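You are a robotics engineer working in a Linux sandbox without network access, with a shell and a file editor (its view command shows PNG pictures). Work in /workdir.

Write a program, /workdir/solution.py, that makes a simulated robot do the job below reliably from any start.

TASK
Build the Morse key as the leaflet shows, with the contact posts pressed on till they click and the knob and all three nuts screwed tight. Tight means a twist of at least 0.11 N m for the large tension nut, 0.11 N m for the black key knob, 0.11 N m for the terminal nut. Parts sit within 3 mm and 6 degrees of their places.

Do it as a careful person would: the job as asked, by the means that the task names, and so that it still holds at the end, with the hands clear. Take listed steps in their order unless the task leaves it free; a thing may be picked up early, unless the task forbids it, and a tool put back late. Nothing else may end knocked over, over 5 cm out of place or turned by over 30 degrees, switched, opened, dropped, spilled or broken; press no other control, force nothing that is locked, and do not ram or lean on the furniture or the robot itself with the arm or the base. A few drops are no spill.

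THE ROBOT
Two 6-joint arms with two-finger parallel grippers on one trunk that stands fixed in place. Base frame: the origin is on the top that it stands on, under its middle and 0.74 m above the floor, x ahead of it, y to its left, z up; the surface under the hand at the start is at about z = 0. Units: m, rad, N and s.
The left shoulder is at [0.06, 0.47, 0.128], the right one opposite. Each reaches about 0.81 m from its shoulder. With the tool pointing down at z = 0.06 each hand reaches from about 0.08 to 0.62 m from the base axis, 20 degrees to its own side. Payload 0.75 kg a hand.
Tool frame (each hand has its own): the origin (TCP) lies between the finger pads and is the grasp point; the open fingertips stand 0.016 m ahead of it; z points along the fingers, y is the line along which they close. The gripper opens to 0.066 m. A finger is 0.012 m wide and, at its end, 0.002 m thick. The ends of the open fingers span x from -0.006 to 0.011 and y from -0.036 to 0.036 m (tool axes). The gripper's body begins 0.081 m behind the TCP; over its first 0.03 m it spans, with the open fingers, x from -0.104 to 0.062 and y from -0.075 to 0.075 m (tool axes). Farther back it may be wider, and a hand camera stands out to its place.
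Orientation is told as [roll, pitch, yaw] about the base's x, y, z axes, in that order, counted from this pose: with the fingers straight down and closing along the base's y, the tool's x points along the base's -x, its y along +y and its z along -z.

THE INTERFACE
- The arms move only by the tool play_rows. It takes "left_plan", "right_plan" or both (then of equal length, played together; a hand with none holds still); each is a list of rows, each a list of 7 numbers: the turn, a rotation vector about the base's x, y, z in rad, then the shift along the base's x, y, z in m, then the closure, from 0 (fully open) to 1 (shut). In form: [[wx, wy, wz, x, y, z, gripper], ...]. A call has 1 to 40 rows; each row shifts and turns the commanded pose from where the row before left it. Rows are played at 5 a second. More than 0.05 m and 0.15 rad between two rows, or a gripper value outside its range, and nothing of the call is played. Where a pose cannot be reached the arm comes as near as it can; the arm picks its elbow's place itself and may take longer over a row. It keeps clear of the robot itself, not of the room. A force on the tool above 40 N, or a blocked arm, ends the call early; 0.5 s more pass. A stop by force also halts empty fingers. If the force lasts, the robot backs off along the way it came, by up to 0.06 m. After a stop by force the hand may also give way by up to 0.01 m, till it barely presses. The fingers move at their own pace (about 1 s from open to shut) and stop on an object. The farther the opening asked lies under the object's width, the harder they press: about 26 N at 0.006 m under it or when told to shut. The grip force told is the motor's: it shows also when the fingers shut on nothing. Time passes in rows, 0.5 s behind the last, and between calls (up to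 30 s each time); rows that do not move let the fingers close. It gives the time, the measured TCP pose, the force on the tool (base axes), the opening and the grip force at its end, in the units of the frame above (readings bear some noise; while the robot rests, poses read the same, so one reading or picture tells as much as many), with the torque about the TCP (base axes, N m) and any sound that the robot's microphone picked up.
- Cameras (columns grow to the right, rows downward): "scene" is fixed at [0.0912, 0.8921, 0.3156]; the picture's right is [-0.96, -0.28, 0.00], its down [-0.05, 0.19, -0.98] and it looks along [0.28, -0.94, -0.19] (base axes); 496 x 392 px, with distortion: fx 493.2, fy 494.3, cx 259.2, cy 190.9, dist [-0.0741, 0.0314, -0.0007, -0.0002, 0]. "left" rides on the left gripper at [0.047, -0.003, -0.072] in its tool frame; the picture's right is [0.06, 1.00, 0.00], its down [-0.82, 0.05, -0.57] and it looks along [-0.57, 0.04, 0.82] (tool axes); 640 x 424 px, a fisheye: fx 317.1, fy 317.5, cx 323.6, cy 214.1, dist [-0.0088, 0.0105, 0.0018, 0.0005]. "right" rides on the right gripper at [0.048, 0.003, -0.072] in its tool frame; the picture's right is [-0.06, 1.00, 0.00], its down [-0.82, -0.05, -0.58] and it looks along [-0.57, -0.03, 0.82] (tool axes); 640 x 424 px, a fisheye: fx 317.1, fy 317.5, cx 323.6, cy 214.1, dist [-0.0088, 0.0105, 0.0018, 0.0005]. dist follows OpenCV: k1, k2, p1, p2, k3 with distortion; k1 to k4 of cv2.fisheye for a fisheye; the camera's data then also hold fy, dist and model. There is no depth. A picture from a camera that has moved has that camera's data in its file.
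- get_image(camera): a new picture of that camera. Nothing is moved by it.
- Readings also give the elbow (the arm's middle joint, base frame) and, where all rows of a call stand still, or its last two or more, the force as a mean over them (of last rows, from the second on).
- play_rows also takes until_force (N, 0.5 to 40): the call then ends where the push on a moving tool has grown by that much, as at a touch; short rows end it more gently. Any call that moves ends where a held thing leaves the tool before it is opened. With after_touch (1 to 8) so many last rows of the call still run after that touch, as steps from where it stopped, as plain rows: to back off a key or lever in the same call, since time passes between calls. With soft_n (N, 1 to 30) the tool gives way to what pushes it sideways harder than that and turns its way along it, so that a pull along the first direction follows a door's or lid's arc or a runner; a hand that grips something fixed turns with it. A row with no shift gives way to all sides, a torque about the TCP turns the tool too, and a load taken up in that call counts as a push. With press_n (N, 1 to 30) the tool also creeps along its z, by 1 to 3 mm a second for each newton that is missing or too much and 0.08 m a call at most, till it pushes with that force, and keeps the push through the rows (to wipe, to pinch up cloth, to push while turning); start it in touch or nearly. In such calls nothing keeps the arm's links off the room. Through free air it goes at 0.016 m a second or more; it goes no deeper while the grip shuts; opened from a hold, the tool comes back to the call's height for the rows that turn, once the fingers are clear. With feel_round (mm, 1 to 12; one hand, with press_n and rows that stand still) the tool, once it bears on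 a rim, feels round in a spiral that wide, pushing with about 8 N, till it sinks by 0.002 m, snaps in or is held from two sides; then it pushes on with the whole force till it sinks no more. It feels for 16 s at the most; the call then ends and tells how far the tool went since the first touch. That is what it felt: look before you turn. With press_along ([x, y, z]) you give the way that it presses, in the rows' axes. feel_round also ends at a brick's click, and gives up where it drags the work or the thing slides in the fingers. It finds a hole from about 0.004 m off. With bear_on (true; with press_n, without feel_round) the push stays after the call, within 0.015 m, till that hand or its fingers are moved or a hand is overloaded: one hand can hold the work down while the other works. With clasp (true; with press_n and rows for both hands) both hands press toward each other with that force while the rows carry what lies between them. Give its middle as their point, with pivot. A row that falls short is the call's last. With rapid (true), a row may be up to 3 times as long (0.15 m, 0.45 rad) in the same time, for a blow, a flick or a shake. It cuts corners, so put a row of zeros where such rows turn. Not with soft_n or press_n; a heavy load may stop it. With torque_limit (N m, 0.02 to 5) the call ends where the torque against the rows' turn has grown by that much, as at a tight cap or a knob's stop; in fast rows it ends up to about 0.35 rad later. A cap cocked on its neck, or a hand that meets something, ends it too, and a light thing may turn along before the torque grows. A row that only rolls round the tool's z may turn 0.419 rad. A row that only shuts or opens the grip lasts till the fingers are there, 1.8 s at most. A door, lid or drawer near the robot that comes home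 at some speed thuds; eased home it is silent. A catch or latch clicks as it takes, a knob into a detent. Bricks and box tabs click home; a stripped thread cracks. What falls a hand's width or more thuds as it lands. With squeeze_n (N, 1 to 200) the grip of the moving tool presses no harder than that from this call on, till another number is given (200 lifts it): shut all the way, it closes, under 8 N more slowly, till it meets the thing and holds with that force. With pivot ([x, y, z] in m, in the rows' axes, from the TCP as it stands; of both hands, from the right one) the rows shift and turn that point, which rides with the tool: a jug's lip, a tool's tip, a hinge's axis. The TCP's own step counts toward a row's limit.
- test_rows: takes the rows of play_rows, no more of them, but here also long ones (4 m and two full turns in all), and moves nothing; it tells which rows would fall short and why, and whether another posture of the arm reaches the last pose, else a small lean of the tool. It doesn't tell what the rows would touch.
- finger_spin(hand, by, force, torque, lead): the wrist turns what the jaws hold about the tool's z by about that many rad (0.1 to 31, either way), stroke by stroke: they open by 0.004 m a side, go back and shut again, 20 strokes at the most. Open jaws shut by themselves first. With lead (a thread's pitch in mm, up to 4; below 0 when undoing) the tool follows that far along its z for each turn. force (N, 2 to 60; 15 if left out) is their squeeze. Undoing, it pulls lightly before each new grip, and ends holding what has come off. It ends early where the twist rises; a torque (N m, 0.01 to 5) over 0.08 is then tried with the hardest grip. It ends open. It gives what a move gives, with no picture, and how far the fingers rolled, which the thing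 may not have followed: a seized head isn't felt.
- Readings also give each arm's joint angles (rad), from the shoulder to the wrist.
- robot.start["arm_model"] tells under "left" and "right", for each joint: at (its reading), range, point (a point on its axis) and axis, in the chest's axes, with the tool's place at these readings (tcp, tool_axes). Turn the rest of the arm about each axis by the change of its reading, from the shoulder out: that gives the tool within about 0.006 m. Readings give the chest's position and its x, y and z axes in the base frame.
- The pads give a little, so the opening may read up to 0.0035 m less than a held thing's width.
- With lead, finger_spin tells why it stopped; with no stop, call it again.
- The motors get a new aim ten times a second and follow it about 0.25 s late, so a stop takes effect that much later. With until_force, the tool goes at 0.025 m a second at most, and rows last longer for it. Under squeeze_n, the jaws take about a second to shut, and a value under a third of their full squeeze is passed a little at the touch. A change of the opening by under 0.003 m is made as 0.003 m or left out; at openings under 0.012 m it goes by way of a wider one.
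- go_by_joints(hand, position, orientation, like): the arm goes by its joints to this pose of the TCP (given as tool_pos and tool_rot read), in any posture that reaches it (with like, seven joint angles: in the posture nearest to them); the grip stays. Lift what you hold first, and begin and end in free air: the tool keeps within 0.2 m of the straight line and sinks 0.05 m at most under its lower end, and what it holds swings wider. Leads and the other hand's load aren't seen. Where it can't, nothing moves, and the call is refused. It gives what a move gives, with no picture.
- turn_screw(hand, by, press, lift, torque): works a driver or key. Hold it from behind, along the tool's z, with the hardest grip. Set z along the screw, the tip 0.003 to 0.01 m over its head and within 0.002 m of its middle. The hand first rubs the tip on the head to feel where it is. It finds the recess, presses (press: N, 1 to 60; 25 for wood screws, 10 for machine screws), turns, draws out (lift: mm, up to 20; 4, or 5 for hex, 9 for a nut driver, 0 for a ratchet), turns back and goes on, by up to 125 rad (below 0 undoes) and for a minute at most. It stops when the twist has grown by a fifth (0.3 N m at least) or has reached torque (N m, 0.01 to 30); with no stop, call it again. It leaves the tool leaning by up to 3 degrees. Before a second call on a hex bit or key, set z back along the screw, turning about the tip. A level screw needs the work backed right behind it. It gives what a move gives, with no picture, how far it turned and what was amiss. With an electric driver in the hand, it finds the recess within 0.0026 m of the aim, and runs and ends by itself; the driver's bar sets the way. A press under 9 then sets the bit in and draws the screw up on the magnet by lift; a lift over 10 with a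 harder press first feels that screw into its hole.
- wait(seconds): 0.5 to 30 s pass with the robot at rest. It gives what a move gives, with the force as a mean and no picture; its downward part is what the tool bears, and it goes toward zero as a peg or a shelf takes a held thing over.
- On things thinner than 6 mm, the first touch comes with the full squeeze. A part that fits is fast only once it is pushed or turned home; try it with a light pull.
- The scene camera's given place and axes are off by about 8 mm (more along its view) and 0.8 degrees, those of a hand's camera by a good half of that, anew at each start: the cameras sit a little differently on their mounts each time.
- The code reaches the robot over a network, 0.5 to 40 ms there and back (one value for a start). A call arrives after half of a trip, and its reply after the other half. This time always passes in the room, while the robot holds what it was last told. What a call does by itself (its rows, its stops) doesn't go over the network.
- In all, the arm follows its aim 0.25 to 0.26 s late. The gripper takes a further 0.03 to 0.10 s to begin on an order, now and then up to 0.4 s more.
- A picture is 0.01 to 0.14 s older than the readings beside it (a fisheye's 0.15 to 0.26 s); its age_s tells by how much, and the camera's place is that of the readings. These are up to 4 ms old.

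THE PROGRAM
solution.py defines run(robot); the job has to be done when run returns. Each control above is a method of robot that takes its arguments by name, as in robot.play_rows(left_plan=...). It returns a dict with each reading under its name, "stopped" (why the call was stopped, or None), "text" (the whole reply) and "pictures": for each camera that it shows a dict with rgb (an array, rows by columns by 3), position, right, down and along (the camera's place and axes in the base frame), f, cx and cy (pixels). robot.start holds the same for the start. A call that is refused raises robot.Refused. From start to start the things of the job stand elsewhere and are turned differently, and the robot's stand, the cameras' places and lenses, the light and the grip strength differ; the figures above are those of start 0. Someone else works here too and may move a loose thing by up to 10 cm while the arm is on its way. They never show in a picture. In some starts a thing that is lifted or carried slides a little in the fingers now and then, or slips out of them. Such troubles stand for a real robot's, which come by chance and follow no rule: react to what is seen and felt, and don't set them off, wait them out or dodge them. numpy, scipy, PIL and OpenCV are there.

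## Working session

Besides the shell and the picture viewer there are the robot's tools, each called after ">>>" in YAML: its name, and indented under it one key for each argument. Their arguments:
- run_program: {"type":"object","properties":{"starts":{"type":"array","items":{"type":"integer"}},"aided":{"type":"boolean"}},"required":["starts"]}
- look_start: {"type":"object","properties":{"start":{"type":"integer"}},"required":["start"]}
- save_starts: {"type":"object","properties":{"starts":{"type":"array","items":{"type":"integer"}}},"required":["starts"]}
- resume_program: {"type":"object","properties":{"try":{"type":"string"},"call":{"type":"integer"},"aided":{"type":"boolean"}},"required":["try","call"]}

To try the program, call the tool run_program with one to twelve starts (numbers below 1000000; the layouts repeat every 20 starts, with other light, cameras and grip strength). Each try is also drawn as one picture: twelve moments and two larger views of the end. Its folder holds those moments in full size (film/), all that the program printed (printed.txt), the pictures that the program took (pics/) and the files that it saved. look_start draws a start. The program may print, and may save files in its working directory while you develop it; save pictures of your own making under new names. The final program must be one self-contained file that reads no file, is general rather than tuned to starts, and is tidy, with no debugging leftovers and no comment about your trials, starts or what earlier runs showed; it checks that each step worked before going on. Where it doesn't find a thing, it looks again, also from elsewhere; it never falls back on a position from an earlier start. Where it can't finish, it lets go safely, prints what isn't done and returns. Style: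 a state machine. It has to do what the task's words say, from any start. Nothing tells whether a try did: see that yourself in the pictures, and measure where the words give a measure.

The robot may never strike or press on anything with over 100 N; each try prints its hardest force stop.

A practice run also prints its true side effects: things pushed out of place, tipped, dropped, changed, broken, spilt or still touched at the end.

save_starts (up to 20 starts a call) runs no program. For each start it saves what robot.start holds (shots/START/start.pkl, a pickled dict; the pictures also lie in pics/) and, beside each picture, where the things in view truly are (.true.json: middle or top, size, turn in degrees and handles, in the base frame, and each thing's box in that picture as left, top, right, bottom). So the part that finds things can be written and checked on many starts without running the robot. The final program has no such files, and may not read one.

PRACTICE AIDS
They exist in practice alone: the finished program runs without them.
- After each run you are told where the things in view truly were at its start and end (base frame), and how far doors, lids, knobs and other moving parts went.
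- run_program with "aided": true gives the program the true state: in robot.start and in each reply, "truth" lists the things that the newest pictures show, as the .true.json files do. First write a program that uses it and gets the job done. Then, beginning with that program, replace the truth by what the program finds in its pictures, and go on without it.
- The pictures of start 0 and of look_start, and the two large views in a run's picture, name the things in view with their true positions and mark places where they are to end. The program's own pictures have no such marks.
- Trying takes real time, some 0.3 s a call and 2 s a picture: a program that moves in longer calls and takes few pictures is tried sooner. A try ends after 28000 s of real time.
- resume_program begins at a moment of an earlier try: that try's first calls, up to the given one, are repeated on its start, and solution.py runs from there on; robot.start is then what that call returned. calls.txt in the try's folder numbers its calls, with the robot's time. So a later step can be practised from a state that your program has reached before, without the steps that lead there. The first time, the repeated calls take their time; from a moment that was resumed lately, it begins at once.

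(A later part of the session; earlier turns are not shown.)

```bash
cd /workdir && cat src/k_bench.py src/f_hand.py
```

```text
# --------------------------------------------------------------------------
# What is known about the things on the table
# --------------------------------------------------------------------------

LEAST_SCORE, SURE_SCORE = 0.3, 0.5
LEVER_PLAY = np.array([0.5 * DEG, 0.4 * DEG, 2 * DEG, 0.7 * MM, 0.7 * MM, 0.3 * MM])


class Spot:
    """Something loose on the table, with its best pose and score as each kind of part of its paint."""

    def __init__(self, paint):
        self.paint, self.centre, self.direction = paint, None, 0.0
        self.fits, self.kind, self.inspected = {}, None, False

    @property
    def pose(self):
        return self.fits[self.kind][1]

    def judge(self, views, kinds, terrain, least):
        """Tells whether it may be one of these kinds."""
        fits = {kind: recognise(views, kind, self.centre, self.direction, terrain) for kind in kinds if kind.paint == self.paint}
        self.fits = {kind: fit for kind, fit in fits.items() if fit[0] > least}
        self.kind = max(self.fits, key=lambda kind: fits[kind][0], default=None)
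        return self.kind is not None

    def move_to(self, points):
        way = np.linalg.eigh(np.cov(points[:, :2].T))[1][:, 1]
        self.centre, self.direction = points.mean(0), math.atan2(way[1], way[0])

    def settle_as(self, kind):
        """Take the pose found for this kind as the spot's own."""
        T = self.fits[kind][1]
        way = T[:3, 2] if kind.round else T[:3, 0]
        self.kind, self.centre = kind, apply(T, kind.middle)
        if abs(way[2]) < 0.9:
            self.direction = math.atan2(way[1], way[0])

    @classmethod
    def of_part(cls, kind, T):
        spot = cls(kind.paint)
        spot.fits = {kind: (1.0, T)}
        spot.settle_as(kind)
        return spot


class Bench:
    def __init__(self, calibration, hands):
        self.calibration, self.hands = calibration, hands
        self.leaflet, self.lever_play = flat_pose((BOARD_HALF[0] + 0.02, 0, 0)), np.eye(4)
        self.spots, self.fitted, self.clutter = [], [], []
        self.room, self.stray = None, None

    def surroundings(self):
        shoulders = [self.calibration.robot() @ pose(hand.arm.shoulder * (1, 1, 0)) for hand in self.hands]
        return [(LEAFLET, self.leaflet), (LABELS, np.eye(4))] + [(SHOULDER, T) for T in shoulders]

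    def furnish(self):
        still = [(shape, np.eye(4)) for shape in [BOARD, FIXTURES] + self.clutter]
        self.room = Terrain(still + self.surroundings() + [(TRUNK, self.calibration.robot())])

    def seat(self, step):
        return self.calibration.base() @ (self.lever_play if step.with_lever else np.eye(4)) @ step.place

    def mounted(self):
        """The shapes of the fitted parts, with their poses."""
        return [(step.kind.shape, self.seat(step)) for step in self.fitted]

    def ground(self):
        return Terrain([(BASE, self.calibration.base())], self.room)

    def terrain(self, without=None):
        key = [(shape, self.calibration.base()) for shape in (BASE, FITTINGS)] + self.mounted()
        return Terrain(key + [(spot.kind.shape, spot.pose) for spot in self.spots if spot is not without], self.room)

    def study(self, view, screens=()):
        """Measure a picture's camera pose and sort its paints."""
        view.hand.mask_fingers(view)
        register(view, self.mounted() + list(screens))
        self.paint(view)
        return view

    def paint(self, view):
        white = board_tone(view)
        view.hand.white = view.hand.white if white is None else white
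        base = self.calibration.base()
        sort_paints(view, view.hand.white, self.surroundings() + [(FITTINGS, base), (MARKINGS, base)] + self.mounted(), base)

    def follow_lever(self, view, screens):
        """The fitted lever has some play, so its pose is measured anew."""
        base, place = self.calibration.base(), LEVER_STEP.place
        kind = LEVER_WITH_PLATE if any(step.kind is PLATE for step in self.fitted) else LEVER
        screens = screens + [(step.kind.shape, self.seat(step)) for step in self.fitted if not step.with_lever]
        trials = [fit_part([view], kind, base @ place, LEVER_PLAY, (8, 5, 3), screens, np.r_[Z * yaw * DEG, 0, 0, 0])
                  for yaw in (0, -3, 3)]
        found, _, support = max(trials, key=lambda trial: trial[2])
        if support > 0.35:
            self.lever_play = inverse(base) @ found @ inverse(place)

    def on_base(self, points):
        return (np.abs(apply(inverse(self.calibration.base()), points)[..., :2]) < BASE_HALF).all(-1)

    def blobs(self, views, ground):
        """The base's top is searched only while a part has gone astray."""
        return find_blobs(views, ground, lambda points: ~self.on_base(points) | (self.stray is not None))

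    def review(self, spot, views, kinds, least):
        """Judge a spot again from close views; tells whether a part is still there."""
        ground = self.ground()
        near = [points for paint, points in self.blobs(views, ground) if paint == spot.paint and len(points) < 1600
                and np.linalg.norm((points - spot.centre)[:, :2], axis=1).min() < 0.012]
        if near:
            points = min(near, key=lambda points: norm((points.mean(0) - spot.centre)[:2]))
            if norm((points.mean(0) - spot.centre)[:2]) > 0.006 or spot.kind is LEVER:
                spot.move_to(points)
        spot.inspected = bool(near) and spot.judge(views, kinds, ground, least)
        if spot.inspected:
            spot.settle_as(spot.kind)
            self.spots = [other for other in self.spots if other is spot or norm(other.centre - spot.centre) > 0.008]
        return spot.inspected

    def take_stock(self, views, kinds):
        """Find all loose parts of these kinds; large things of a part's paint are kept as clutter."""
        self.spots, self.clutter = [], []
        self.furnish()
        ground = self.ground()
        for paint, points in sorted(self.blobs(views, ground), key=lambda blob: -len(blob[1])):
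            spot = Spot(paint)
            spot.move_to(points)
            likely = [self.stray] if self.on_base(spot.centre) else kinds
            if len(points) > 800:
                outline = cv2.convexHull(np.float32(points[:, :2] / MM))[:, 0]
                if paint != GREY:
                    self.clutter.append(Shape([Solid(np.insert(outline, 2, 0, 1), np.insert(outline, 2, 70, 1), 50)]))
            elif all(likely) and not self.on_lever(spot) and spot.judge(views, likely, ground, LEAST_SCORE):
                self.spots.append(spot)
        self.furnish()

    def add_fitted(self, step, T):
        if step.kind is LEVER:
            self.lever_play = inverse(self.calibration.base()) @ T @ inverse(step.place)
        self.fitted.append(step)
        self.spots, self.stray = [spot for spot in self.spots if not self.on_base(spot.centre)], None

    def on_lever(self, spot):
        """Whether a spot is only the loose lever's axle or stud."""
        steel = grid(LEVER_AXLE, (-12, 12), 5).tolist() + [np.array([LEVER_STUD, 0, 15]) * MM]
        return any(np.linalg.norm((apply(s.pose, steel) - spot.centre)[:, :2], axis=1).min() < 0.009
                   for s in self.spots if s.kind is LEVER)

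    def assign(self, kinds):
        """Share the spots out among the parts still wanted; returns the spots of each part or None."""
        scores = np.array([[s.fits.get(kind, (LEAST_SCORE,))[0] for s in self.spots] for kind in kinds]).reshape(len(kinds), -1)
        found = [None] * len(kinds)
        for k, i in zip(*linear_sum_assignment(scores, maximize=True)):
            if scores[k, i] > LEAST_SCORE:
                found[k] = self.spots[i]
                found[k].settle_as(kinds[k])
        return found
# --------------------------------------------------------------------------
# Where the hands truly are: a filter over the arms' errors, fed by pictures of the kit
# --------------------------------------------------------------------------

ROBOT_PLACE, BASE_PLACE = slice(0, 3), slice(3, 6)
OFFSETS, SHIFT, BENDS, TIP, LOCAL = slice(0, 6), slice(6, 9), slice(9, 11), slice(11, 14), slice(14, 20)
LOCAL_SPREAD = np.r_[[0.18 * DEG] * 3, [0.6 * MM] * 3]
ARM_SPREAD = np.r_[np.array([1.0, 1.2, 1.5, 2.0, 2.5, 2.5]) * DEG, [1.5 * MM] * 3, 0.001, 0.004, [MM] * 3, LOCAL_SPREAD]
BASE_SPREAD = np.array([2.5 * MM, 2.5 * MM, 1.5 * DEG])
LOCAL_RANGE = 0.6


class Calibration:
    """The places of robot and base in the board's frame, and each arm's joint offsets, bending, fingertip and local error."""

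    def __init__(self):
        self.own = {"left": 6 + np.arange(20), "right": 26 + np.arange(20)}
        self.seen_at = {"left": np.zeros(6), "right": np.zeros(6)}
        self.begin((0, 0, 0))

    def begin(self, board):
        """Start afresh from the board's rough place in the robot's frame."""
        self.numbers = np.r_[inverse(flat_pose(board))[:2, 3], -board[2], np.zeros(3 + 2 * len(ARM_SPREAD))]
        self.cover = np.diag(np.square(np.r_[25 * MM, 25 * MM, 3 * DEG, BASE_SPREAD, ARM_SPREAD, ARM_SPREAD]))

    def robot(self):
        return flat_pose(self.numbers[ROBOT_PLACE])

    def base(self):
        return flat_pose(self.numbers[BASE_PLACE])

    def doubt_base(self):
        """Base and board stand loose, so any touch may have shifted them."""
        self.cover[:6, :6] += np.diag(np.r_[BASE_SPREAD / 6, BASE_SPREAD] ** 2)

    def nearness(self, hand, q):
        return math.exp(-norm(q - self.seen_at[hand.side]) / LOCAL_RANGE)

    def true_angles(self, hand, q):
        own = self.numbers[self.own[hand.side]]
        true = q + own[OFFSETS]
        true[..., 1:3] += own[BENDS] * hand.arm.loads(q)
        return true

    def tool(self, hand, q):
        own = self.numbers[self.own[hand.side]]
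        T = self.robot() @ shifted(hand.arm.forward(self.true_angles(hand, q))[0], own[SHIFT]) @ pose(own[TIP])
        return moved(T, own[LOCAL] * self.nearness(hand, q))

    def rough_angles(self, hand, T):
        """The joint readings for one pose or many, leaving the local error aside."""
        own = self.numbers[self.own[hand.side]]
        true = hand.arm.backward(shifted(inverse(self.robot()) @ T @ pose(-own[TIP]), -own[SHIFT]))
        return 2 * true - self.true_angles(hand, true)

    def angles(self, hand, T):
        """The joint readings at which the tool truly has this pose."""
        local = self.numbers[self.own[hand.side]][LOCAL] * self.nearness(hand, self.rough_angles(hand, T))
        return self.rough_angles(hand, moved(T, -local))

    def expect(self, hand, q):
        """Carry the local error over to this posture; return how tool and base depend on all numbers."""
        own = self.own[hand.side]
        keep = np.ones(len(self.numbers))
        keep[own[LOCAL]] = share = self.nearness(hand, q)
        self.numbers *= keep
        self.cover *= np.outer(keep, keep)
        self.cover[own[LOCAL], own[LOCAL]] += (1.02 - share ** 2) * LOCAL_SPREAD ** 2
        self.seen_at[hand.side] = q
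        R = self.robot()[:3, :3]
        T, J = hand.arm.forward(self.true_angles(hand, q))
        J = np.vstack([R @ J[:3], R @ J[3:]])
        H = np.zeros((9, len(self.numbers)))
        H[3:5, :2], H[:6, 2], H[6:, BASE_PLACE] = np.eye(2), np.r_[Z, np.cross(Z, R @ T[:3, 3])], np.eye(3)
        shifts = np.eye(6)[:, 3:] @ R
        H[:6, own] = np.c_[J, shifts, J[:, 1:3] * hand.arm.loads(q), shifts @ T[:3, :3], np.eye(6)]
        return H

    def learn(self, H, step, cover):
        """Take in that tool and base lay by step from where they were expected, known to within cover."""
        expected = H @ self.cover @ H.T
        gain = self.cover @ H.T @ np.linalg.inv(expected)
        self.numbers += gain @ step
        self.cover -= gain @ (expected - cover) @ gain.T
        self.cover = (self.cover + self.cover.T) / 2


# --------------------------------------------------------------------------
# A hand: moving it in spite of its joints' friction, and its camera
# --------------------------------------------------------------------------

OPEN = 0.066
ROW_TURN, ROW_ROLL, ROW_SHIFT, MOST_ROWS = 0.145, 0.41, 0.045, 40
JITTER = np.array([1, 2, 2, 1.8, 3, 3]) * 1e-3
PADS = np.array([1.5, 0, 13]) * MM
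HELD_SPREAD = np.r_[np.array([1.5, 4, 1.5]) * DEG, np.array([0.6, 0.7, 0.6, 2, 1.5]) * MM]
TOUCH = 12.0
JOINT_CHOICES = [np.flatnonzero([n >> j & 1 for j in range(6)]) for n in range(64)]


def backed_off(tool, by):
    """The tool drawn back as nearly upward as it can go while the fingers slide past what lies between them."""
    closing = tool[..., :3, 1]
    return shifted(tool, by * unit(Z - closing * closing[..., 2:]))


class Hand:
    def __init__(self, robot, side, calibration):
        self.robot, self.side, self.calibration = robot, side, calibration
        self.arm = Arm(robot.start, side)
        self.slack = np.zeros(6)
        self.closure, self.white, self.clicked, self.resting = 0.0, None, False, True
        self.read(robot.start)
        self.mount = inverse(self.told) @ View(robot.start["pictures"][side]).told

    def listen(self, reply):
        self.clicked |= bool(re.search("heard:.*(click|snap)", reply.get("text", "")))
        return reply

    def read(self, reply):
        get = lambda name: reply[f"{self.side}_{name}"]
        self.stopped, self.gap, self.lift = reply.get("stopped"), get("finger_gap"), get("ft_force")[2]
        self.told = pose(get("tool_pos"), Rotation.from_euler("xyz", get("tool_rot")).as_matrix() @ TOOL_DOWN)
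        self.twist = -np.array(get("torque")) @ self.told[:3, 2]
        coarse = self.arm.angles(get("joint angles"))
        T, J = self.arm.forward(coarse)
        weighted = J.T * np.array([1, 1, 1, 60, 60, 60])
        self.q = coarse + np.linalg.solve(weighted @ J + 0.3 * np.eye(6), weighted @ step_between(T, self.told))

    @property
    def tool(self):
        return self.calibration.tool(self, self.q)

    def angles(self, T):
        return self.calibration.angles(self, T)

    def play(self, aims):
        """Play the rows between successive aims of the joints."""
        poses = [self.arm.forward(aim)[0] for aim in aims]
        rows = []
        for a, b in zip(poses, poses[1:]):
            step = step_between(a, b)
            rolling = norm(np.cross(step[:3], a[:3, 2])) < 1e-6 and norm(step[3:]) < 1e-6
            count = math.ceil(max(norm(step[:3]) / (ROW_ROLL if rolling else ROW_TURN), norm(step[3:]) / ROW_SHIFT, 1e-9))
            rows += [[float(x) for x in step / count] + [self.closure]] * count
        for first in range(0, len(rows), MOST_ROWS):
            self.read(self.listen(self.robot.play_rows(**{f"{self.side}_plan": rows[first:first + MOST_ROWS]})))
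            if self.stopped:
                break
        self.resting = not self.stopped and norm(np.array(rows)[-2:, :6]) < 1e-6

    def drive(self, path, rest=1, take_up=1.0, touching=False):
        """Follow a path of joint readings; a moving joint's aim leads by its friction, an idle one's is centred.

        Where the tool is touching, what it falls short by is kept in mind as a push. Tells whether it ran to the end.
        """
        began = last = self.q
        aims = [last + self.arm.sag(last) + self.slack]
        for q in path:
            slack = take_up * np.clip((q - last) / 3e-4, -1, 1) * self.arm.play(q)
            aims.append(q + self.arm.sag(q) + slack)
            last = q
        self.play(aims + [aims[-1]] * rest)
        self.slack = slack + last - self.q
        if self.stopped:
            self.slack = -self.arm.sag(self.q)
        elif not touching and self.lift < TOUCH:
            play, way = self.arm.play(self.q), np.sign(self.q - began)
            if len(path) > 1:
                way = np.where(way == np.sign(last - path[-2]), way, 0)
            trust = np.clip(np.abs(self.q - began) / JITTER / 4 - 0.2, 0, 0.8) * np.abs(way)
            self.slack = (1 - trust) * np.clip(self.slack, -play, play) + trust * way * play
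        return not self.stopped

    def strain(self, tools):
        """How awkward each of these tool poses is for the arm; infinite where it cannot take it."""
        q = self.calibration.rough_angles(self, tools)
        possible = ((q > LOWEST_ANGLES) & (q < HIGHEST_ANGLES)).all(-1) & (self.calibration.true_angles(self, q)[..., 2] > 0.49)
        excess = np.stack([(0.95 - q[..., 2]) / 0.13, (0.7 - q[..., 4]) / 0.35, (q[..., 4] - 1.8) / 0.25,
                           np.abs(q[..., 3]) / 1.6, np.abs(q[..., 5]) / 5])
        return np.where(possible, np.square(excess.clip(0)).sum(0), np.inf)

    def correction(self, goal, point, tolerance):
        """The small joint step toward a pose that least suffers from friction, and the error it is to mend."""
        T = self.tool
        arm = T[:3, :3] @ point
        error = np.r_[step_between(T, goal)[:3], apply(goal, point) - apply(T, point)] / tolerance
        R = self.calibration.robot()[:3, :3]
        J = self.arm.forward(self.calibration.true_angles(self, self.q))[1]
        J = np.vstack([R @ J[:3], R @ J[3:] - skew(arm) @ R @ J[:3]]) / tolerance[:, None]
        play, best = self.arm.play(self.q), (np.inf, None)
        for joints in JOINT_CHOICES:
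            step = np.zeros(6)
            step[joints] = np.linalg.solve(J[:, joints].T @ J[:, joints] + 50 * np.eye(len(joints)), J[:, joints].T @ error)
            doubt = (0.8 * JITTER + 0.08 * np.abs(np.sign(step) * play - self.slack)) * (step != 0)
            cost = np.square(J @ step - error).sum() + np.square(J * doubt).sum()
            if cost < best[0] and (len(joints) or np.abs(error).max() < 1):
                best = (cost, step)
        return best[1], error

    def settle(self, goal, point, across=0.5 * MM, height=1.0 * MM, tilt=0.8 * DEG, tries=7):
        """Bring a point that rides with the tool onto its place in the goal pose; returns how far off it stays."""
        tolerance = np.array([tilt, tilt, tilt, across, across, height])
        for _ in range(tries):
            step, error = self.correction(goal, point, tolerance)
            if np.abs(error).max() < 1:
                break
            self.drive([self.q + (0.7 if np.abs(error).max() < 3 else 1) * step], take_up=0.9)
            if self.stopped or self.lift > TOUCH + 2:
                self.relax()
                break
        return norm(apply(goal, point) - apply(self.tool, point))

    def line(self, goal, pace=0.02):
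        """Joint readings along the straight way to a pose."""
        start = self.tool
        step = step_between(start, goal)
        count = math.ceil(max(norm(step[3:]) / pace, norm(step[:3]) / (3 * pace), 1e-9))
        return [self.angles(moved(start, step * (k + 1) / count)) for k in range(count)]

    def above(self, goal):
        return self.tool[2, 3] - goal[2, 3]

    def offset(self, changes):
        """Lead the joints' aims through these changes, whatever push they hold already."""
        aims = self.q + self.arm.sag(self.q) + self.slack + np.vstack([np.zeros(6), changes])
        self.play(aims)
        self.slack = (self.q if self.stopped else aims[-1]) - self.q - self.arm.sag(self.q)

    def push(self, *shifts):
        self.offset([self.angles(shifted(self.tool, shift)) - self.angles(self.tool) for shift in shifts])

    def stir(self, radius, sink):
        """Lead the aim once round a level circle while it sinks."""
        self.push(*[radius * heading(k * math.pi / 5) - Z * sink * k / 10 for k in range(11)], -Z * sink)

    def roll(self, by):
        self.offset(np.outer(np.linspace(0, by, math.ceil(abs(by) / ROW_ROLL + 1e-9) + 1)[1:], np.eye(6)[5]))

    def lower(self, goal, push=0.0, pace=0.004, sway=0.0):
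        """Go straight down to a pose, rolling to and fro by sway; while the tool is held up, aim up to push beyond it."""
        path = np.array(self.line(goal, pace))
        to_go = np.arange(len(path))[::-1]
        path[:, 5] += sway * np.sin(to_go * math.pi / 3) * np.minimum(1, to_go / 6)
        self.drive(path, touching=True)
        for _ in range(round(push / (2 * MM))):
            if not self.stopped and self.above(goal) > MM:
                self.push(-Z * 2 * MM)

    def relax(self):
        self.drive([self.q])

    def back_off(self, by):
        self.drive(self.line(backed_off(self.tool, by), 0.012))

    def aim_gap(self, gap):
        self.closure = float(np.clip(1 - gap / OPEN, 0, 1))

    def pause(self):
        self.offset(np.zeros(6))

    def grip(self, gap):
        self.aim_gap(gap)
        self.pause()

    def holds(self, width, give=0.0045):
        return self.closure == 1 and -give < self.gap - width < 0.0025

    def finger_poses(self, gap):
        """The fingers' shapes with their poses in the camera's frame."""
        return [(FINGERS[side], inverse(self.mount) @ pose(Y * side * gap / 2)) for side in (-1, 1)]

    def picture(self):
        """Pictures lag behind the readings, so the hand has to be at rest for one."""
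        if not self.resting:
            self.pause()
        view = View(self.listen(self.robot.get_image(camera=self.side))["pictures"][self.side])
        view.camera = self.tool @ self.mount
        view.hand, view.q, view.gap = self, self.q, self.gap
        return view

    def mask_fingers(self, view):
        for shape, local in self.finger_poses(view.gap):
            for solid in shape.solids:
                outline = cv2.convexHull(np.round(view.pixels(apply(local, solid.edges[:, 0]))).astype(np.int32))
                cv2.fillConvexPoly(view.free, outline, 0)
        view.free = cv2.erode(view.free, np.ones((5, 5), np.uint8))

    def fit_mount(self, views, spans=(45, 20, 8, 3)):
        """Find the camera's true place on the hand from the fingers' outlines."""
        cases = [(view, FINGERS[side], pose(Y * side * view.gap / 2)) for view in views for side in (-1, 1)]
        points = FINGERS[1].edges[:, 0]
        blade = (np.arange(len(points)) < len(FINGERS[1].solids[0].edges)) & (points[:, 2] > -0.045)
        chosen = blade & ((points[:, 0] < 0) | (points[:, 2] > -0.026))
        place = lambda x: [inverse(moved(self.mount, x)) @ finger for _, _, finger in cases]
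        probe = lambda poses, span: [Probes(view, shape, local, span, darker_inside, chosen=chosen)
                                     for (view, shape, _), local in zip(cases, poses)]
        step, _, support = adjust(probe, place, np.zeros(6), np.r_[[0.5 * DEG] * 3, [5 * MM] * 3], spans)
        self.mount = moved(self.mount, step)
        return np.concatenate(support).mean()

    def fit_held(self, view, kind, held):
        """The edges' support and the pose of the held part in the tool's frame; it may have slid down or swung."""
        pads, camera, fingers = pose(PADS), inverse(self.mount), self.finger_poses(view.gap)
        down, sight = -self.tool[2, :3] * (1, 0, 1), unit(apply(held, kind.middle) - self.mount[:3, 3])
        moved_by = lambda x: shifted(moved(pads, x[:6]), x[6] * down) @ inverse(pads) @ held
        place = lambda x: [camera @ shifted(moved_by(x), x[7] * sight)]
        probe = lambda poses, span: [Probes(view, kind.shape, poses[0], span, any_contrast, fingers)]
        best = (-1.0, held)
        for swing, slide in [(0, 0), (0, 4), (15, 0), (-15, 0), (15, 4), (-15, 4), (32, 2), (-32, 2)]:
            start = np.r_[Y * swing * DEG, 0, 0, 0, slide * MM, 0]
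            step, _, support = adjust(probe, place, start, HELD_SPREAD, (14, 8, 4))
            score = support[0].sum() / (len(support[0]) + 3) - 0.04 * bool(swing or slide)
            best = max(best, (score, moved_by(step)), key=lambda option: option[0])
            if best[0] > 0.58:
                break
        return best
```

```bash
cd /workdir && cat src/a_basics.py src/d_arm.py src/e_kit.py src/i_room.py
```

```text
import collections
import enum
import itertools
import math
import re

import cv2
import numpy as np
from scipy import ndimage
from scipy.optimize import linear_sum_assignment
from scipy.spatial.transform import Rotation

# --------------------------------------------------------------------------
# Poses (4 x 4 matrices, metres and radians)
# --------------------------------------------------------------------------

MM = 0.001
DEG = math.pi / 180
X, Y, Z = np.eye(3)
TOOL_DOWN = np.diag([-1.0, 1.0, -1.0])


def norm(v):
    return float(np.linalg.norm(v))


def unit(v):
    v = np.asarray(v, float)
    return v / (np.linalg.norm(v, axis=-1, keepdims=True) + 1e-12)


def skew(v):
    return np.array([[0, -v[2], v[1]], [v[2], 0, -v[0]], [-v[1], v[0], 0]])


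def turn(w):
    """Rotation matrix of a rotation vector."""
    return cv2.Rodrigues(np.asarray(w, float))[0]


def about(axis, angle):
    """The rotation about a coordinate axis, for one angle or many."""
    i, j = (axis + 1) % 3, (axis + 2) % 3
    R = np.zeros(np.shape(angle) + (3, 3))
    R[..., axis, axis] = 1
    R[..., i, i] = R[..., j, j] = np.cos(angle)
    R[..., j, i] = np.sin(angle)
    R[..., i, j] = -R[..., j, i]
    return R


def turn_vector(R):
    return Rotation.from_matrix(R).as_rotvec()


def angle_between(a, b):
    return math.acos(max(-1.0, min(1.0, float(unit(a) @ unit(b)))))


def turn_onto(a, b):
    """The least rotation that takes direction a onto direction b."""
    axis = np.cross(a, b)
    if norm(axis) < 1e-9:
        axis = np.cross(a, X if abs(a[0]) < 0.9 else Y)
    return turn(unit(axis) * angle_between(a, b))


def pose(p=(0, 0, 0), R=np.eye(3)):
    """One pose or many."""
    T = np.zeros(np.broadcast_shapes(np.shape(p)[:-1], R.shape[:-2]) + (4, 4))
    T[..., :3, :3], T[..., :3, 3], T[..., 3, 3] = R, p, 1
    return T


def flat_pose(place):
    """The pose for x, y and a turn about z."""
    return pose((place[0], place[1], 0), about(2, place[2]))


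def inverse(T):
    back = np.swapaxes(T[..., :3, :3], -1, -2)
    return pose(-(back @ T[..., :3, 3:])[..., 0], back)


def apply(T, points):
    return np.asarray(points, float) @ T[:3, :3].T + T[:3, 3]


def moved(T, step):
    """T turned about its own origin by step[:3] and shifted by step[3:]."""
    return pose(T[..., :3, 3] + step[3:], turn(step[:3]) @ T[..., :3, :3])


def shifted(T, shift):
    return pose(T[..., :3, 3] + shift, T[..., :3, :3])


def step_between(A, B):
    """The step for which moved(A, step) is B."""
    return np.r_[turn_vector(B[:3, :3] @ A[:3, :3].T), B[:3, 3] - A[:3, 3]]


def heading(angle):
    return np.array([math.cos(angle), math.sin(angle), 0.0])


def tool_axes(yaw=0.0, lean=0.0):
    """Fingers down, closing line level; a lean above 0 lowers the camera's side."""
    return about(2, yaw) @ about(1, -lean) @ TOOL_DOWN


# --------------------------------------------------------------------------
# An arm's kinematics
# --------------------------------------------------------------------------

MOVING_JOINTS = [0, 1, 3, 4, 5, 6]
TOOL_IN_WRIST = np.array([[0, 0, 1.0], [0, 1, 0], [-1, 0, 0]])
ELBOW_OFFSET = math.atan2(0.05955, 0.3)
LEAST_BEND = 0.25
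LOWEST_ANGLES = np.array([-2.0, -0.7, 0.49, -2.4, 0.35, -2.9])
HIGHEST_ANGLES = np.array([2.0, 1.17, 2.75, 2.4, 2.02, 2.9])


class Arm:
    """Waist, shoulder, elbow and a spherical wrist; the left arm's angles are mirrored onto the right's."""

    def __init__(self, start, side):
        model = start["arm_model"][side]
        points = np.array(model["point"])
        mirror = math.copysign(1, model["axis"][0][2])
        self.signs = np.array([mirror, 1, 1, mirror, 1, mirror])
        self.shoulder = points[1] + start["chest position"]
        self.upper = norm(points[3] - points[1])
        self.fore = norm(points[5] - points[3])
        self.hand = norm(model["tcp"] - points[5])

    def angles(self, reading):
        return np.array(reading)[MOVING_JOINTS] * self.signs

    def forward(self, q):
        """The tool's pose, and its turn and shift per radian of each joint."""
        waist = about(2, q[0])
        elbow = self.shoulder + self.upper * (waist @ about(1, q[1] + ELBOW_OFFSET))[:, 2]
        forearm = waist @ about(1, q[1] + q[2] - math.pi / 2)
        wrist = elbow + self.fore * forearm[:, 0]
        rolled = forearm @ about(0, q[3])
        hand = rolled @ about(1, q[4]) @ about(0, q[5])
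        tcp = wrist + self.hand * hand[:, 0]
        axes = np.array([Z, waist[:, 1], waist[:, 1], forearm[:, 0], rolled[:, 1], hand[:, 0]])
        places = np.array([self.shoulder, self.shoulder, elbow, wrist, wrist, wrist])
        return pose(tcp, hand @ TOOL_IN_WRIST), np.vstack([axes.T, np.cross(axes, tcp - places).T])

    def backward(self, T):
        """The joint angles, elbow up, for one tool pose or many; what is out of reach is drawn nearer."""
        way = T[..., :3, 3] - self.hand * T[..., :3, 2] - self.shoulder
        level = np.hypot(way[..., 0], way[..., 1])
        span = np.clip(np.hypot(level, way[..., 2]), 0.05, (self.upper + self.fore) * math.cos(LEAST_BEND / 2))
        waist, rise = np.arctan2(way[..., 1], way[..., 0]), np.arctan2(way[..., 2], level)
        upper = rise + np.arccos((self.upper ** 2 + span ** 2 - self.fore ** 2) / (2 * self.upper * span))
        fore = rise - np.arccos((self.fore ** 2 + span ** 2 - self.upper ** 2) / (2 * self.fore * span))
        W = np.swapaxes(about(2, waist) @ about(1, -fore), -1, -2) @ T[..., :3, :3] @ TOOL_IN_WRIST.T
        return np.stack([waist, math.pi / 2 - upper - ELBOW_OFFSET, upper - fore + ELBOW_OFFSET,
                         np.arctan2(W[..., 1, 0], -W[..., 2, 0]), np.arccos(np.clip(W[..., 0, 0], -1, 1)),
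                         np.arctan2(W[..., 0, 1], W[..., 0, 2])], -1)

    def loads(self, q):
        """The weight's torque on shoulder and elbow."""
        elbow = 3.65 * np.sin(q[..., 1] + q[..., 2])
        return np.stack([elbow + 6.5 * np.sin(q[..., 1] + ELBOW_OFFSET), elbow], -1)

    def sag(self, q):
        """How far each joint's aim has to lie from where the joint is to rest."""
        return -np.array([0, 3.3e-3 * self.loads(q)[0], 5e-3, 0, 1.5e-3, 0])

    def play(self, q):
        """How far each joint's aim runs ahead before friction lets the joint follow."""
        return np.array([3.5, 10 + 1.3 * self.loads(q)[0], 7.5, 3, 5.5, 3.5]) * 1e-3
# --------------------------------------------------------------------------
# The kit. Its frame lies on the table under the base's middle, x toward the terminals.
# --------------------------------------------------------------------------

BOARD_HALF = np.array([0.140, 0.300])
BOARD_TOP = 0.010
BASE_HALF = np.array([0.078, 0.052])
BASE_TOP = 0.0284
FRONT_PIN, REAR_PIN, ROD = (-42.3, 0), (50.5, 0), (-14.1, 0)
CRADLE_PINS = (14.1, -23.2), (14.1, 23.2)
LINE, EARTH = (58.5, -38.2), (58.5, 38.2)
LEVER_STUD, LEVER_HOLE, LEVER_AXLE = -62.3, -6.6, 21.5


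def pin(at, low, top):
    return lathe([(2.4, low), (2.4, top - 2), (1.1, top)], at + (0,), count=18)


def rectangle(x, y, z):
    return [(-x, -y, z), (x, -y, z), (x, y, z), (-x, y, z)]


def cradle_shape():
    solids = block(-10, 10, -30, 30, 0, 7)
    for y0, y1 in ((-15.1, -7.1), (7.1, 15.1)):
        solids += block(-10, 10, y0, y1, 7, 22.2)
        for (x0, x1), (a, b) in (((-10, -3.3), (-8.15, -5.5)), ((3.3, 10), (5.5, 8.15))):
            solids += block(x0, x1, y0, y1, 22.2, 30.75)
            solids.append(Solid([(x0, y0, 30.75), (x1, y0, 30.75), (x1, y1, 30.75), (x0, y1, 30.75)],
                                [(a, y0, 33), (b, y0, 33), (b, y1, 33), (a, y1, 33)]))
    return Shape(solids, [rim(2.9, (0, y, 7)) for y in (-23.25, 23.25)])


def lever_shape():
    solids = block(-70, 70, -5.9, 5.9, 0, 9.8, 3) + pin((LEVER_STUD, 0), 9.8, 24)
    return Shape(solids + lathe([(2.4, -17), (2.4, 17)], (LEVER_AXLE, 0, 5), Y, 18), [rim(3.5, (LEVER_HOLE, 0, 9.8))])


def turned_shape(profile, lower_hole, upper_hole):
    holes = [rim(r, (0, 0, z), way) for r, z, way in ((lower_hole, 0, -Z), (upper_hole, profile[-1][1], Z)) if r]
    return Shape(lathe(profile), holes)


def nut_shape(radius):
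    return turned_shape([(5.85, 0), (5.85, 4.1), (radius, 4.1), (radius, 13)], 3.2, 2.58)


BOARD = Shape(block(-139.7, 139.7, -299.5, 299.5, 1.0, 10, 6))
BASE = Shape([Solid(rectangle(76.95, 51, 10), rectangle(78.2, 52.2, 25.6), 3),
              Solid(rectangle(78.2, 52.2, 25.6), rectangle(75.5, 49.5, 28.3), 3)])
BASE_FACE = Shape(block(-73, 73, -47, 47, 28, 28.4, 5))
FITTINGS = Shape(pin(FRONT_PIN, 33.9, 36) + pin(REAR_PIN, 33.9, 36) + pin(ROD, 61, 75.3)
                 + [s for at in CRADLE_PINS for s in pin(at, 36.9, 39)]
                 + [s for at in (LINE, EARTH)
                    for s in pin(at, 37.9, 50.8) + lathe([(7.95, 28.5), (7.95, 29.25)], at + (0,))])
MARKINGS = Shape(block(37, 45.5, -49, -27, 28, 28.5) + block(37, 45.5, 25, 51, 28, 28.5) + pin(ROD, 28.4, 61)
                 + [s for at in (FRONT_PIN, REAR_PIN, LINE, EARTH) + CRADLE_PINS for s in pin(at, 28.4, 38)])
FIXTURES = Shape(block(-45, 45, 290, 298, 10, 24) + block(-45, 45, -298, -290, 10, 24)
                 + block(42, 48, -196, -156, 10, 18) + block(-48, -42, -196, -156, 10, 18)
                 + lathe([(9, 10), (9, 18)], (60, -240, 0)))
LABELS = Shape(block(-137, -123, 221, 294, 10, 10.2))
LEAFLET = Shape([Solid([(0, -210, 0), (60, -210, 0), (60, 210, 0), (0, 210, 0)],
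                       [(125, -210, 265), (127, -210, 265), (127, 210, 265), (125, 210, 265)], 8)])
TRUNK = Shape([Solid(circle(80, 0 * Z, count=12), circle(80, 600 * Z, count=12), 20)])
SHOULDER = Shape([Solid(circle(105, 0 * Z, count=12), circle(105, 300 * Z, count=12), 20)])
GREY, BRASS, RED_PAINT, GREEN_PAINT, BROWN = range(5)


class Kind:
    """A kind of part; its frame lies in its underside, z up as it is fitted.

    It is gripped across y, where it is so wide, at one of the heights (the best comes first; all in mm).
    Its tone is its blueness and brightness against the board's; it may rest upright, on its side, head down or tilted.
    """

    def __init__(self, name, shape, paint, width, heights, most_lean=18, round_=True, two_way=False, tone=None, rests=()):
        self.name, self.shape, self.paint, self.tone = name, shape, paint, tone
        self.width, self.heights, self.most_lean = width * MM, np.array(heights) * MM, most_lean * DEG
        self.round, self.two_way, self.rests = round_, two_way, (0, 90) + (180,) * (not two_way) + rests
        self.height = shape.corners[:, 2].max()
        self.radius = np.hypot(*shape.corners[:, :2].T).max()
        self.middle = Z * (self.height / 2 if round_ else self.heights[0])
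        self.points = shape.edges[::max(1, len(shape.edges) // 90), 0]
        self.end_for_end = pose(Z * self.height, about(0, math.pi))


COLLAR = turned_shape([(7.45, 0), (7.45, 9.8)], 2.7, 2.7)
POST = Kind("contact post", turned_shape([(7.05, 0), (7.05, 17), (3, 20)], 3.2, 0), GREY, 14, (10, 12.5, 8),
            most_lean=9, tone=(0.16, 0.15), rests=(143,))
SPRING = Kind("coil spring", turned_shape([(5.77, 0), (5.77, 20)], 4.3, 4.3), GREY, 12, (11, 14, 8),
              two_way=True, tone=(0.13, -0.2))
CRADLE = Kind("brass bearing cradle", cradle_shape(), BRASS, 30, (19, 22), round_=False)
RED = Kind("red collar", COLLAR, RED_PAINT, 15, (5.8, 7.3), two_way=True)
GREEN = Kind("green collar", COLLAR, GREEN_PAINT, 15, (5.8, 7.3), two_way=True)
NUT = Kind("terminal nut", nut_shape(8.35), GREY, 16.7, (8.6, 10.3, 6.2), tone=(0.16, 0.15))
LEVER = Kind("brass key lever", lever_shape(), BRASS, 12, (6, 8), round_=False)
PLATE = Kind("brown finger plate", turned_shape([(20, 0), (20, 4.3)], 2.85, 2.85), BROWN, 40, (2, 4.7), two_way=True)
BUSH = Kind("white bush", turned_shape([(8.05, 0), (8.05, 7.8)], 2.65, 2.65), GREY, 16, (5.4, 6.6),
            two_way=True, tone=(0.09, 0.3))
KNOB = Kind("black key knob", turned_shape([(7.1, 0), (7.1, 11), (13.75, 13.8), (13.75, 22.8), (9.9, 26.7), (1, 28.3)], 3, 0),
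            GREY, 27.5, (18.5, 20.5), tone=(0.17, -0.7), rests=(64,))
TENSION_NUT = Kind("large tension nut", nut_shape(10.78), BRASS, 21.5, (8.6, 10.3, 6.2))
LEVER_WITH_PLATE = Kind("lever with plate", Shape(LEVER.shape.solids + lathe([(20, 9.8), (20, 14.1)], (LEVER_STUD, 0, 0))),
                        BRASS, 12, (6,), round_=False)


class Step:
    """A part's place on the base, the tip of what it goes over, and its thread's length (all in mm)."""

    def __init__(self, kind, at, level, tip, thread=0.0):
        self.kind, self.with_lever = kind, kind in (LEVER, PLATE, KNOB)
        self.place = pose(np.array(at + (level,)) * MM)
        self.rise, self.thread = (tip - level) * MM, thread * MM


LEVER_STEP, KEY_STUD = Step(LEVER, (-7.4, 0), 48.3, 75.3), (-7.4 + LEVER_STUD, 0)
STEPS = [Step(POST, FRONT_PIN, 28.4, 36), Step(POST, REAR_PIN, 28.4, 36),
         Step(SPRING, ROD, 28.4, 75.3), Step(CRADLE, (14.1, 0), 28.4, 39),
         Step(RED, LINE, 30, 50.8), Step(GREEN, EARTH, 30, 50.8),
         Step(NUT, LINE, 40, 50.8, 4.8), Step(NUT, EARTH, 40, 50.8, 4.8),
         LEVER_STEP, Step(PLATE, KEY_STUD, 58.1, 72.3), Step(BUSH, ROD, 58, 75.3),
         Step(TENSION_NUT, ROD, 66, 75.3, 4.8), Step(KNOB, KEY_STUD, 62.5, 72.3, 4.8)]
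# --------------------------------------------------------------------------
# Room for the hand: the heights of things, and ways over them
# --------------------------------------------------------------------------

# What to keep clear sideways and upward (mm). Each point of the hand needs one margin and would like the next.
MARGINS = [(1, 0.8), (3, 1.8), (6, 4), (12, 9)]


def grid(xs, ys, zs):
    return np.stack(np.meshgrid(xs, ys, zs), -1).reshape(-1, 3) * MM


def finger_points():
    rows = []
    for back in (0, 3, 7, 12, 18, 25, 33, 42, 52, 62, 72):
        share = back / 72
        xs = np.linspace(-1.8 - 25.5 * share, 8.3 + 15 * share, 3 if back < 10 else 4)
        rows.append(grid(xs, (7 * share, 1.15 + 29.5 * share), 16 - back))
    return np.vstack(rows + [grid((17, 27), (7, 18, 29), (-39, -49))])


FINGER_POINTS = finger_points()
BODY_POINTS = np.vstack([grid((-32, -2, 28), np.linspace(-75, 75, 9), (-76, -110)), grid((45, 67), (-16, 0, 16), (-70, -95)),
                         grid(np.linspace(-110, -50, 5), (-24, -8, 8, 24), -100), grid(-110, (-24, 0, 24), (-125, -150)),
                         grid((-45, 45), (-45, 0, 45), (-150, -200, -250))])


def hand_points(gap):
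    """Points on the hand, and the margin that each needs."""
    side = FINGER_POINTS + Y * gap / 2
    points = np.vstack([side, side * (1, -1, 1), BODY_POINTS])
    return points, np.digitize(-points[:, 2], (-0.006, 0.019))


class Terrain:
    """The heights of things over the table, a millimetre to a cell."""

    CORNER, SIZE = np.array([-0.47, -0.55]), np.array([810, 1100])

    def __init__(self, things, beneath=None):
        self.heights = np.zeros(self.SIZE, np.float32) if beneath is None else beneath.heights.copy()
        for shape, T in things:
            for solid in shape.solids:
                self._add(solid, T)
        self.padded = np.array([np.float16(cv2.dilate(self.heights, np.ones((2 * side + 1,) * 2, np.uint8)) + up * MM)
                                for side, up in MARGINS])

    def _add(self, solid, T):
        cells = np.array(self.cells(apply(T, solid.corners)))
        (i0, j0), (i1, j1) = cells.min(1), cells.max(1) + 1
        x, y = (np.ogrid[i0:i1, j0:j1][k] * MM + self.CORNER[k] + MM / 2 for k in (0, 1))
        top, bottom = np.inf, -np.inf
        for normal, spot in zip(solid.normals @ T[:3, :3].T, apply(T, solid.spots)):
            slope = normal[2] if abs(normal[2]) > 1e-6 else 1e-6
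            level = (normal @ spot - normal[0] * x - normal[1] * y) / slope
            top, bottom = (np.minimum(top, level), bottom) if slope > 0 else (top, np.maximum(bottom, level))
        self.heights[i0:i1, j0:j1] = np.maximum(self.heights[i0:i1, j0:j1], np.where(top >= bottom, top, 0))

    def cells(self, points):
        return tuple(((points[..., k] - self.CORNER[k]) / MM).astype(int).clip(0, self.SIZE[k] - 1) for k in (0, 1))

    def under(self, points):
        return self.heights[self.cells(points)].astype(float)

    def depths(self, poses, points, margins):
        """How deep each point reaches into its margin, for each pose."""
        world = points @ np.swapaxes(poses[:, :3, :3], 1, 2) + poses[:, None, :3, 3]
        return self.padded[(margins,) + self.cells(world)] - world[..., 2]

    def crowding(self, poses, points, margins):
        """A cost for each pose: small where wished margins are missing, large where needed ones are."""
        needed, wished = self.depths(poses, points, margins).max(1), self.depths(poses, points, margins + 1)
        lacking = sum(np.clip(wished[:, margins == k].max(1) / (2 * MM), 0, 1) for k in set(margins))
        return lacking + (needed > 0) * (15 + needed / MM)

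    def unrest(self, kind, T):
        """A penalty for a part that floats or sinks in."""
        points = apply(T, kind.points)
        under = np.array([self.under(points + 1.5 * MM * way) for way in (X, -X, Y, -Y)])
        floating, sunk = (points[:, 2] - under.max(0)).min(), (under.min(0) - points[:, 2]).max()
        return np.clip(25 * (max(floating, sunk) - MM), 0, 0.2)


def travel(hand, goal, terrain, load=np.zeros((0, 3))):
    """Move to a pose by the shortest of a few ways that keeps hand and load clear; tells whether it arrived."""
    def angles(T, height):
        return np.clip(hand.angles(shifted(T, Z * max(0, height - T[2, 3]))), LOWEST_ANGLES - 0.1, HIGHEST_ANGLES + 0.1)

    points = np.vstack([hand_points(max(hand.gap, OPEN * (1 - hand.closure)))[0], load])
    best = (np.inf, None)
    for height in (0, 0.06, 0.085, 0.11, 0.135, 0.17, 0.21):
        stops = [hand.q, angles(hand.tool, height) if height > hand.tool[2, 3] else hand.q, angles(goal, height), angles(goal, 0)]
        path, cost = [], 0.0
        for a, b in zip(stops, stops[1:]):
            if norm(b - a) < 1e-6:
                continue
            fine = np.linspace(a, b, int(np.abs(b - a)[:5].sum() / 0.04 + abs(b - a)[5] / 0.2) + 3)
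            poses = np.array([hand.calibration.tool(hand, q) for q in fine])
            steps = np.array([step_between(A, B) for A, B in zip(poses, poses[1:])])
            rows = np.r_[0, np.maximum(np.linalg.norm(steps[:, :3], axis=1) / 0.13, np.linalg.norm(steps[:, 3:], axis=1) / 0.036).cumsum()]
            path += [a + (b - a) * share for share in np.interp(np.linspace(0, rows[-1], math.ceil(rows[-1]) + 1)[1:], rows, np.linspace(0, 1, len(rows)))]
            depths = [terrain.depths(poses, points, np.full(len(points), k)).max(1)[1:] > 0 for k in (1, 3)]
            cost += (1 + 2000 * depths[0] + 60 * depths[1]) @ np.diff(rows)
        best = min(best, (cost, path), key=lambda option: option[0])
        if cost < 1.01 * len(path):
            break
    path = best[1]
    if path:
        before = path[-2] if len(path) > 1 else hand.q
        hand.drive(path[:-1] + [0.3 * before + 0.7 * path[-1], path[-1]], rest=2)
    return norm(hand.tool[:3, 3] - goal[:3, 3]) < 0.02
```

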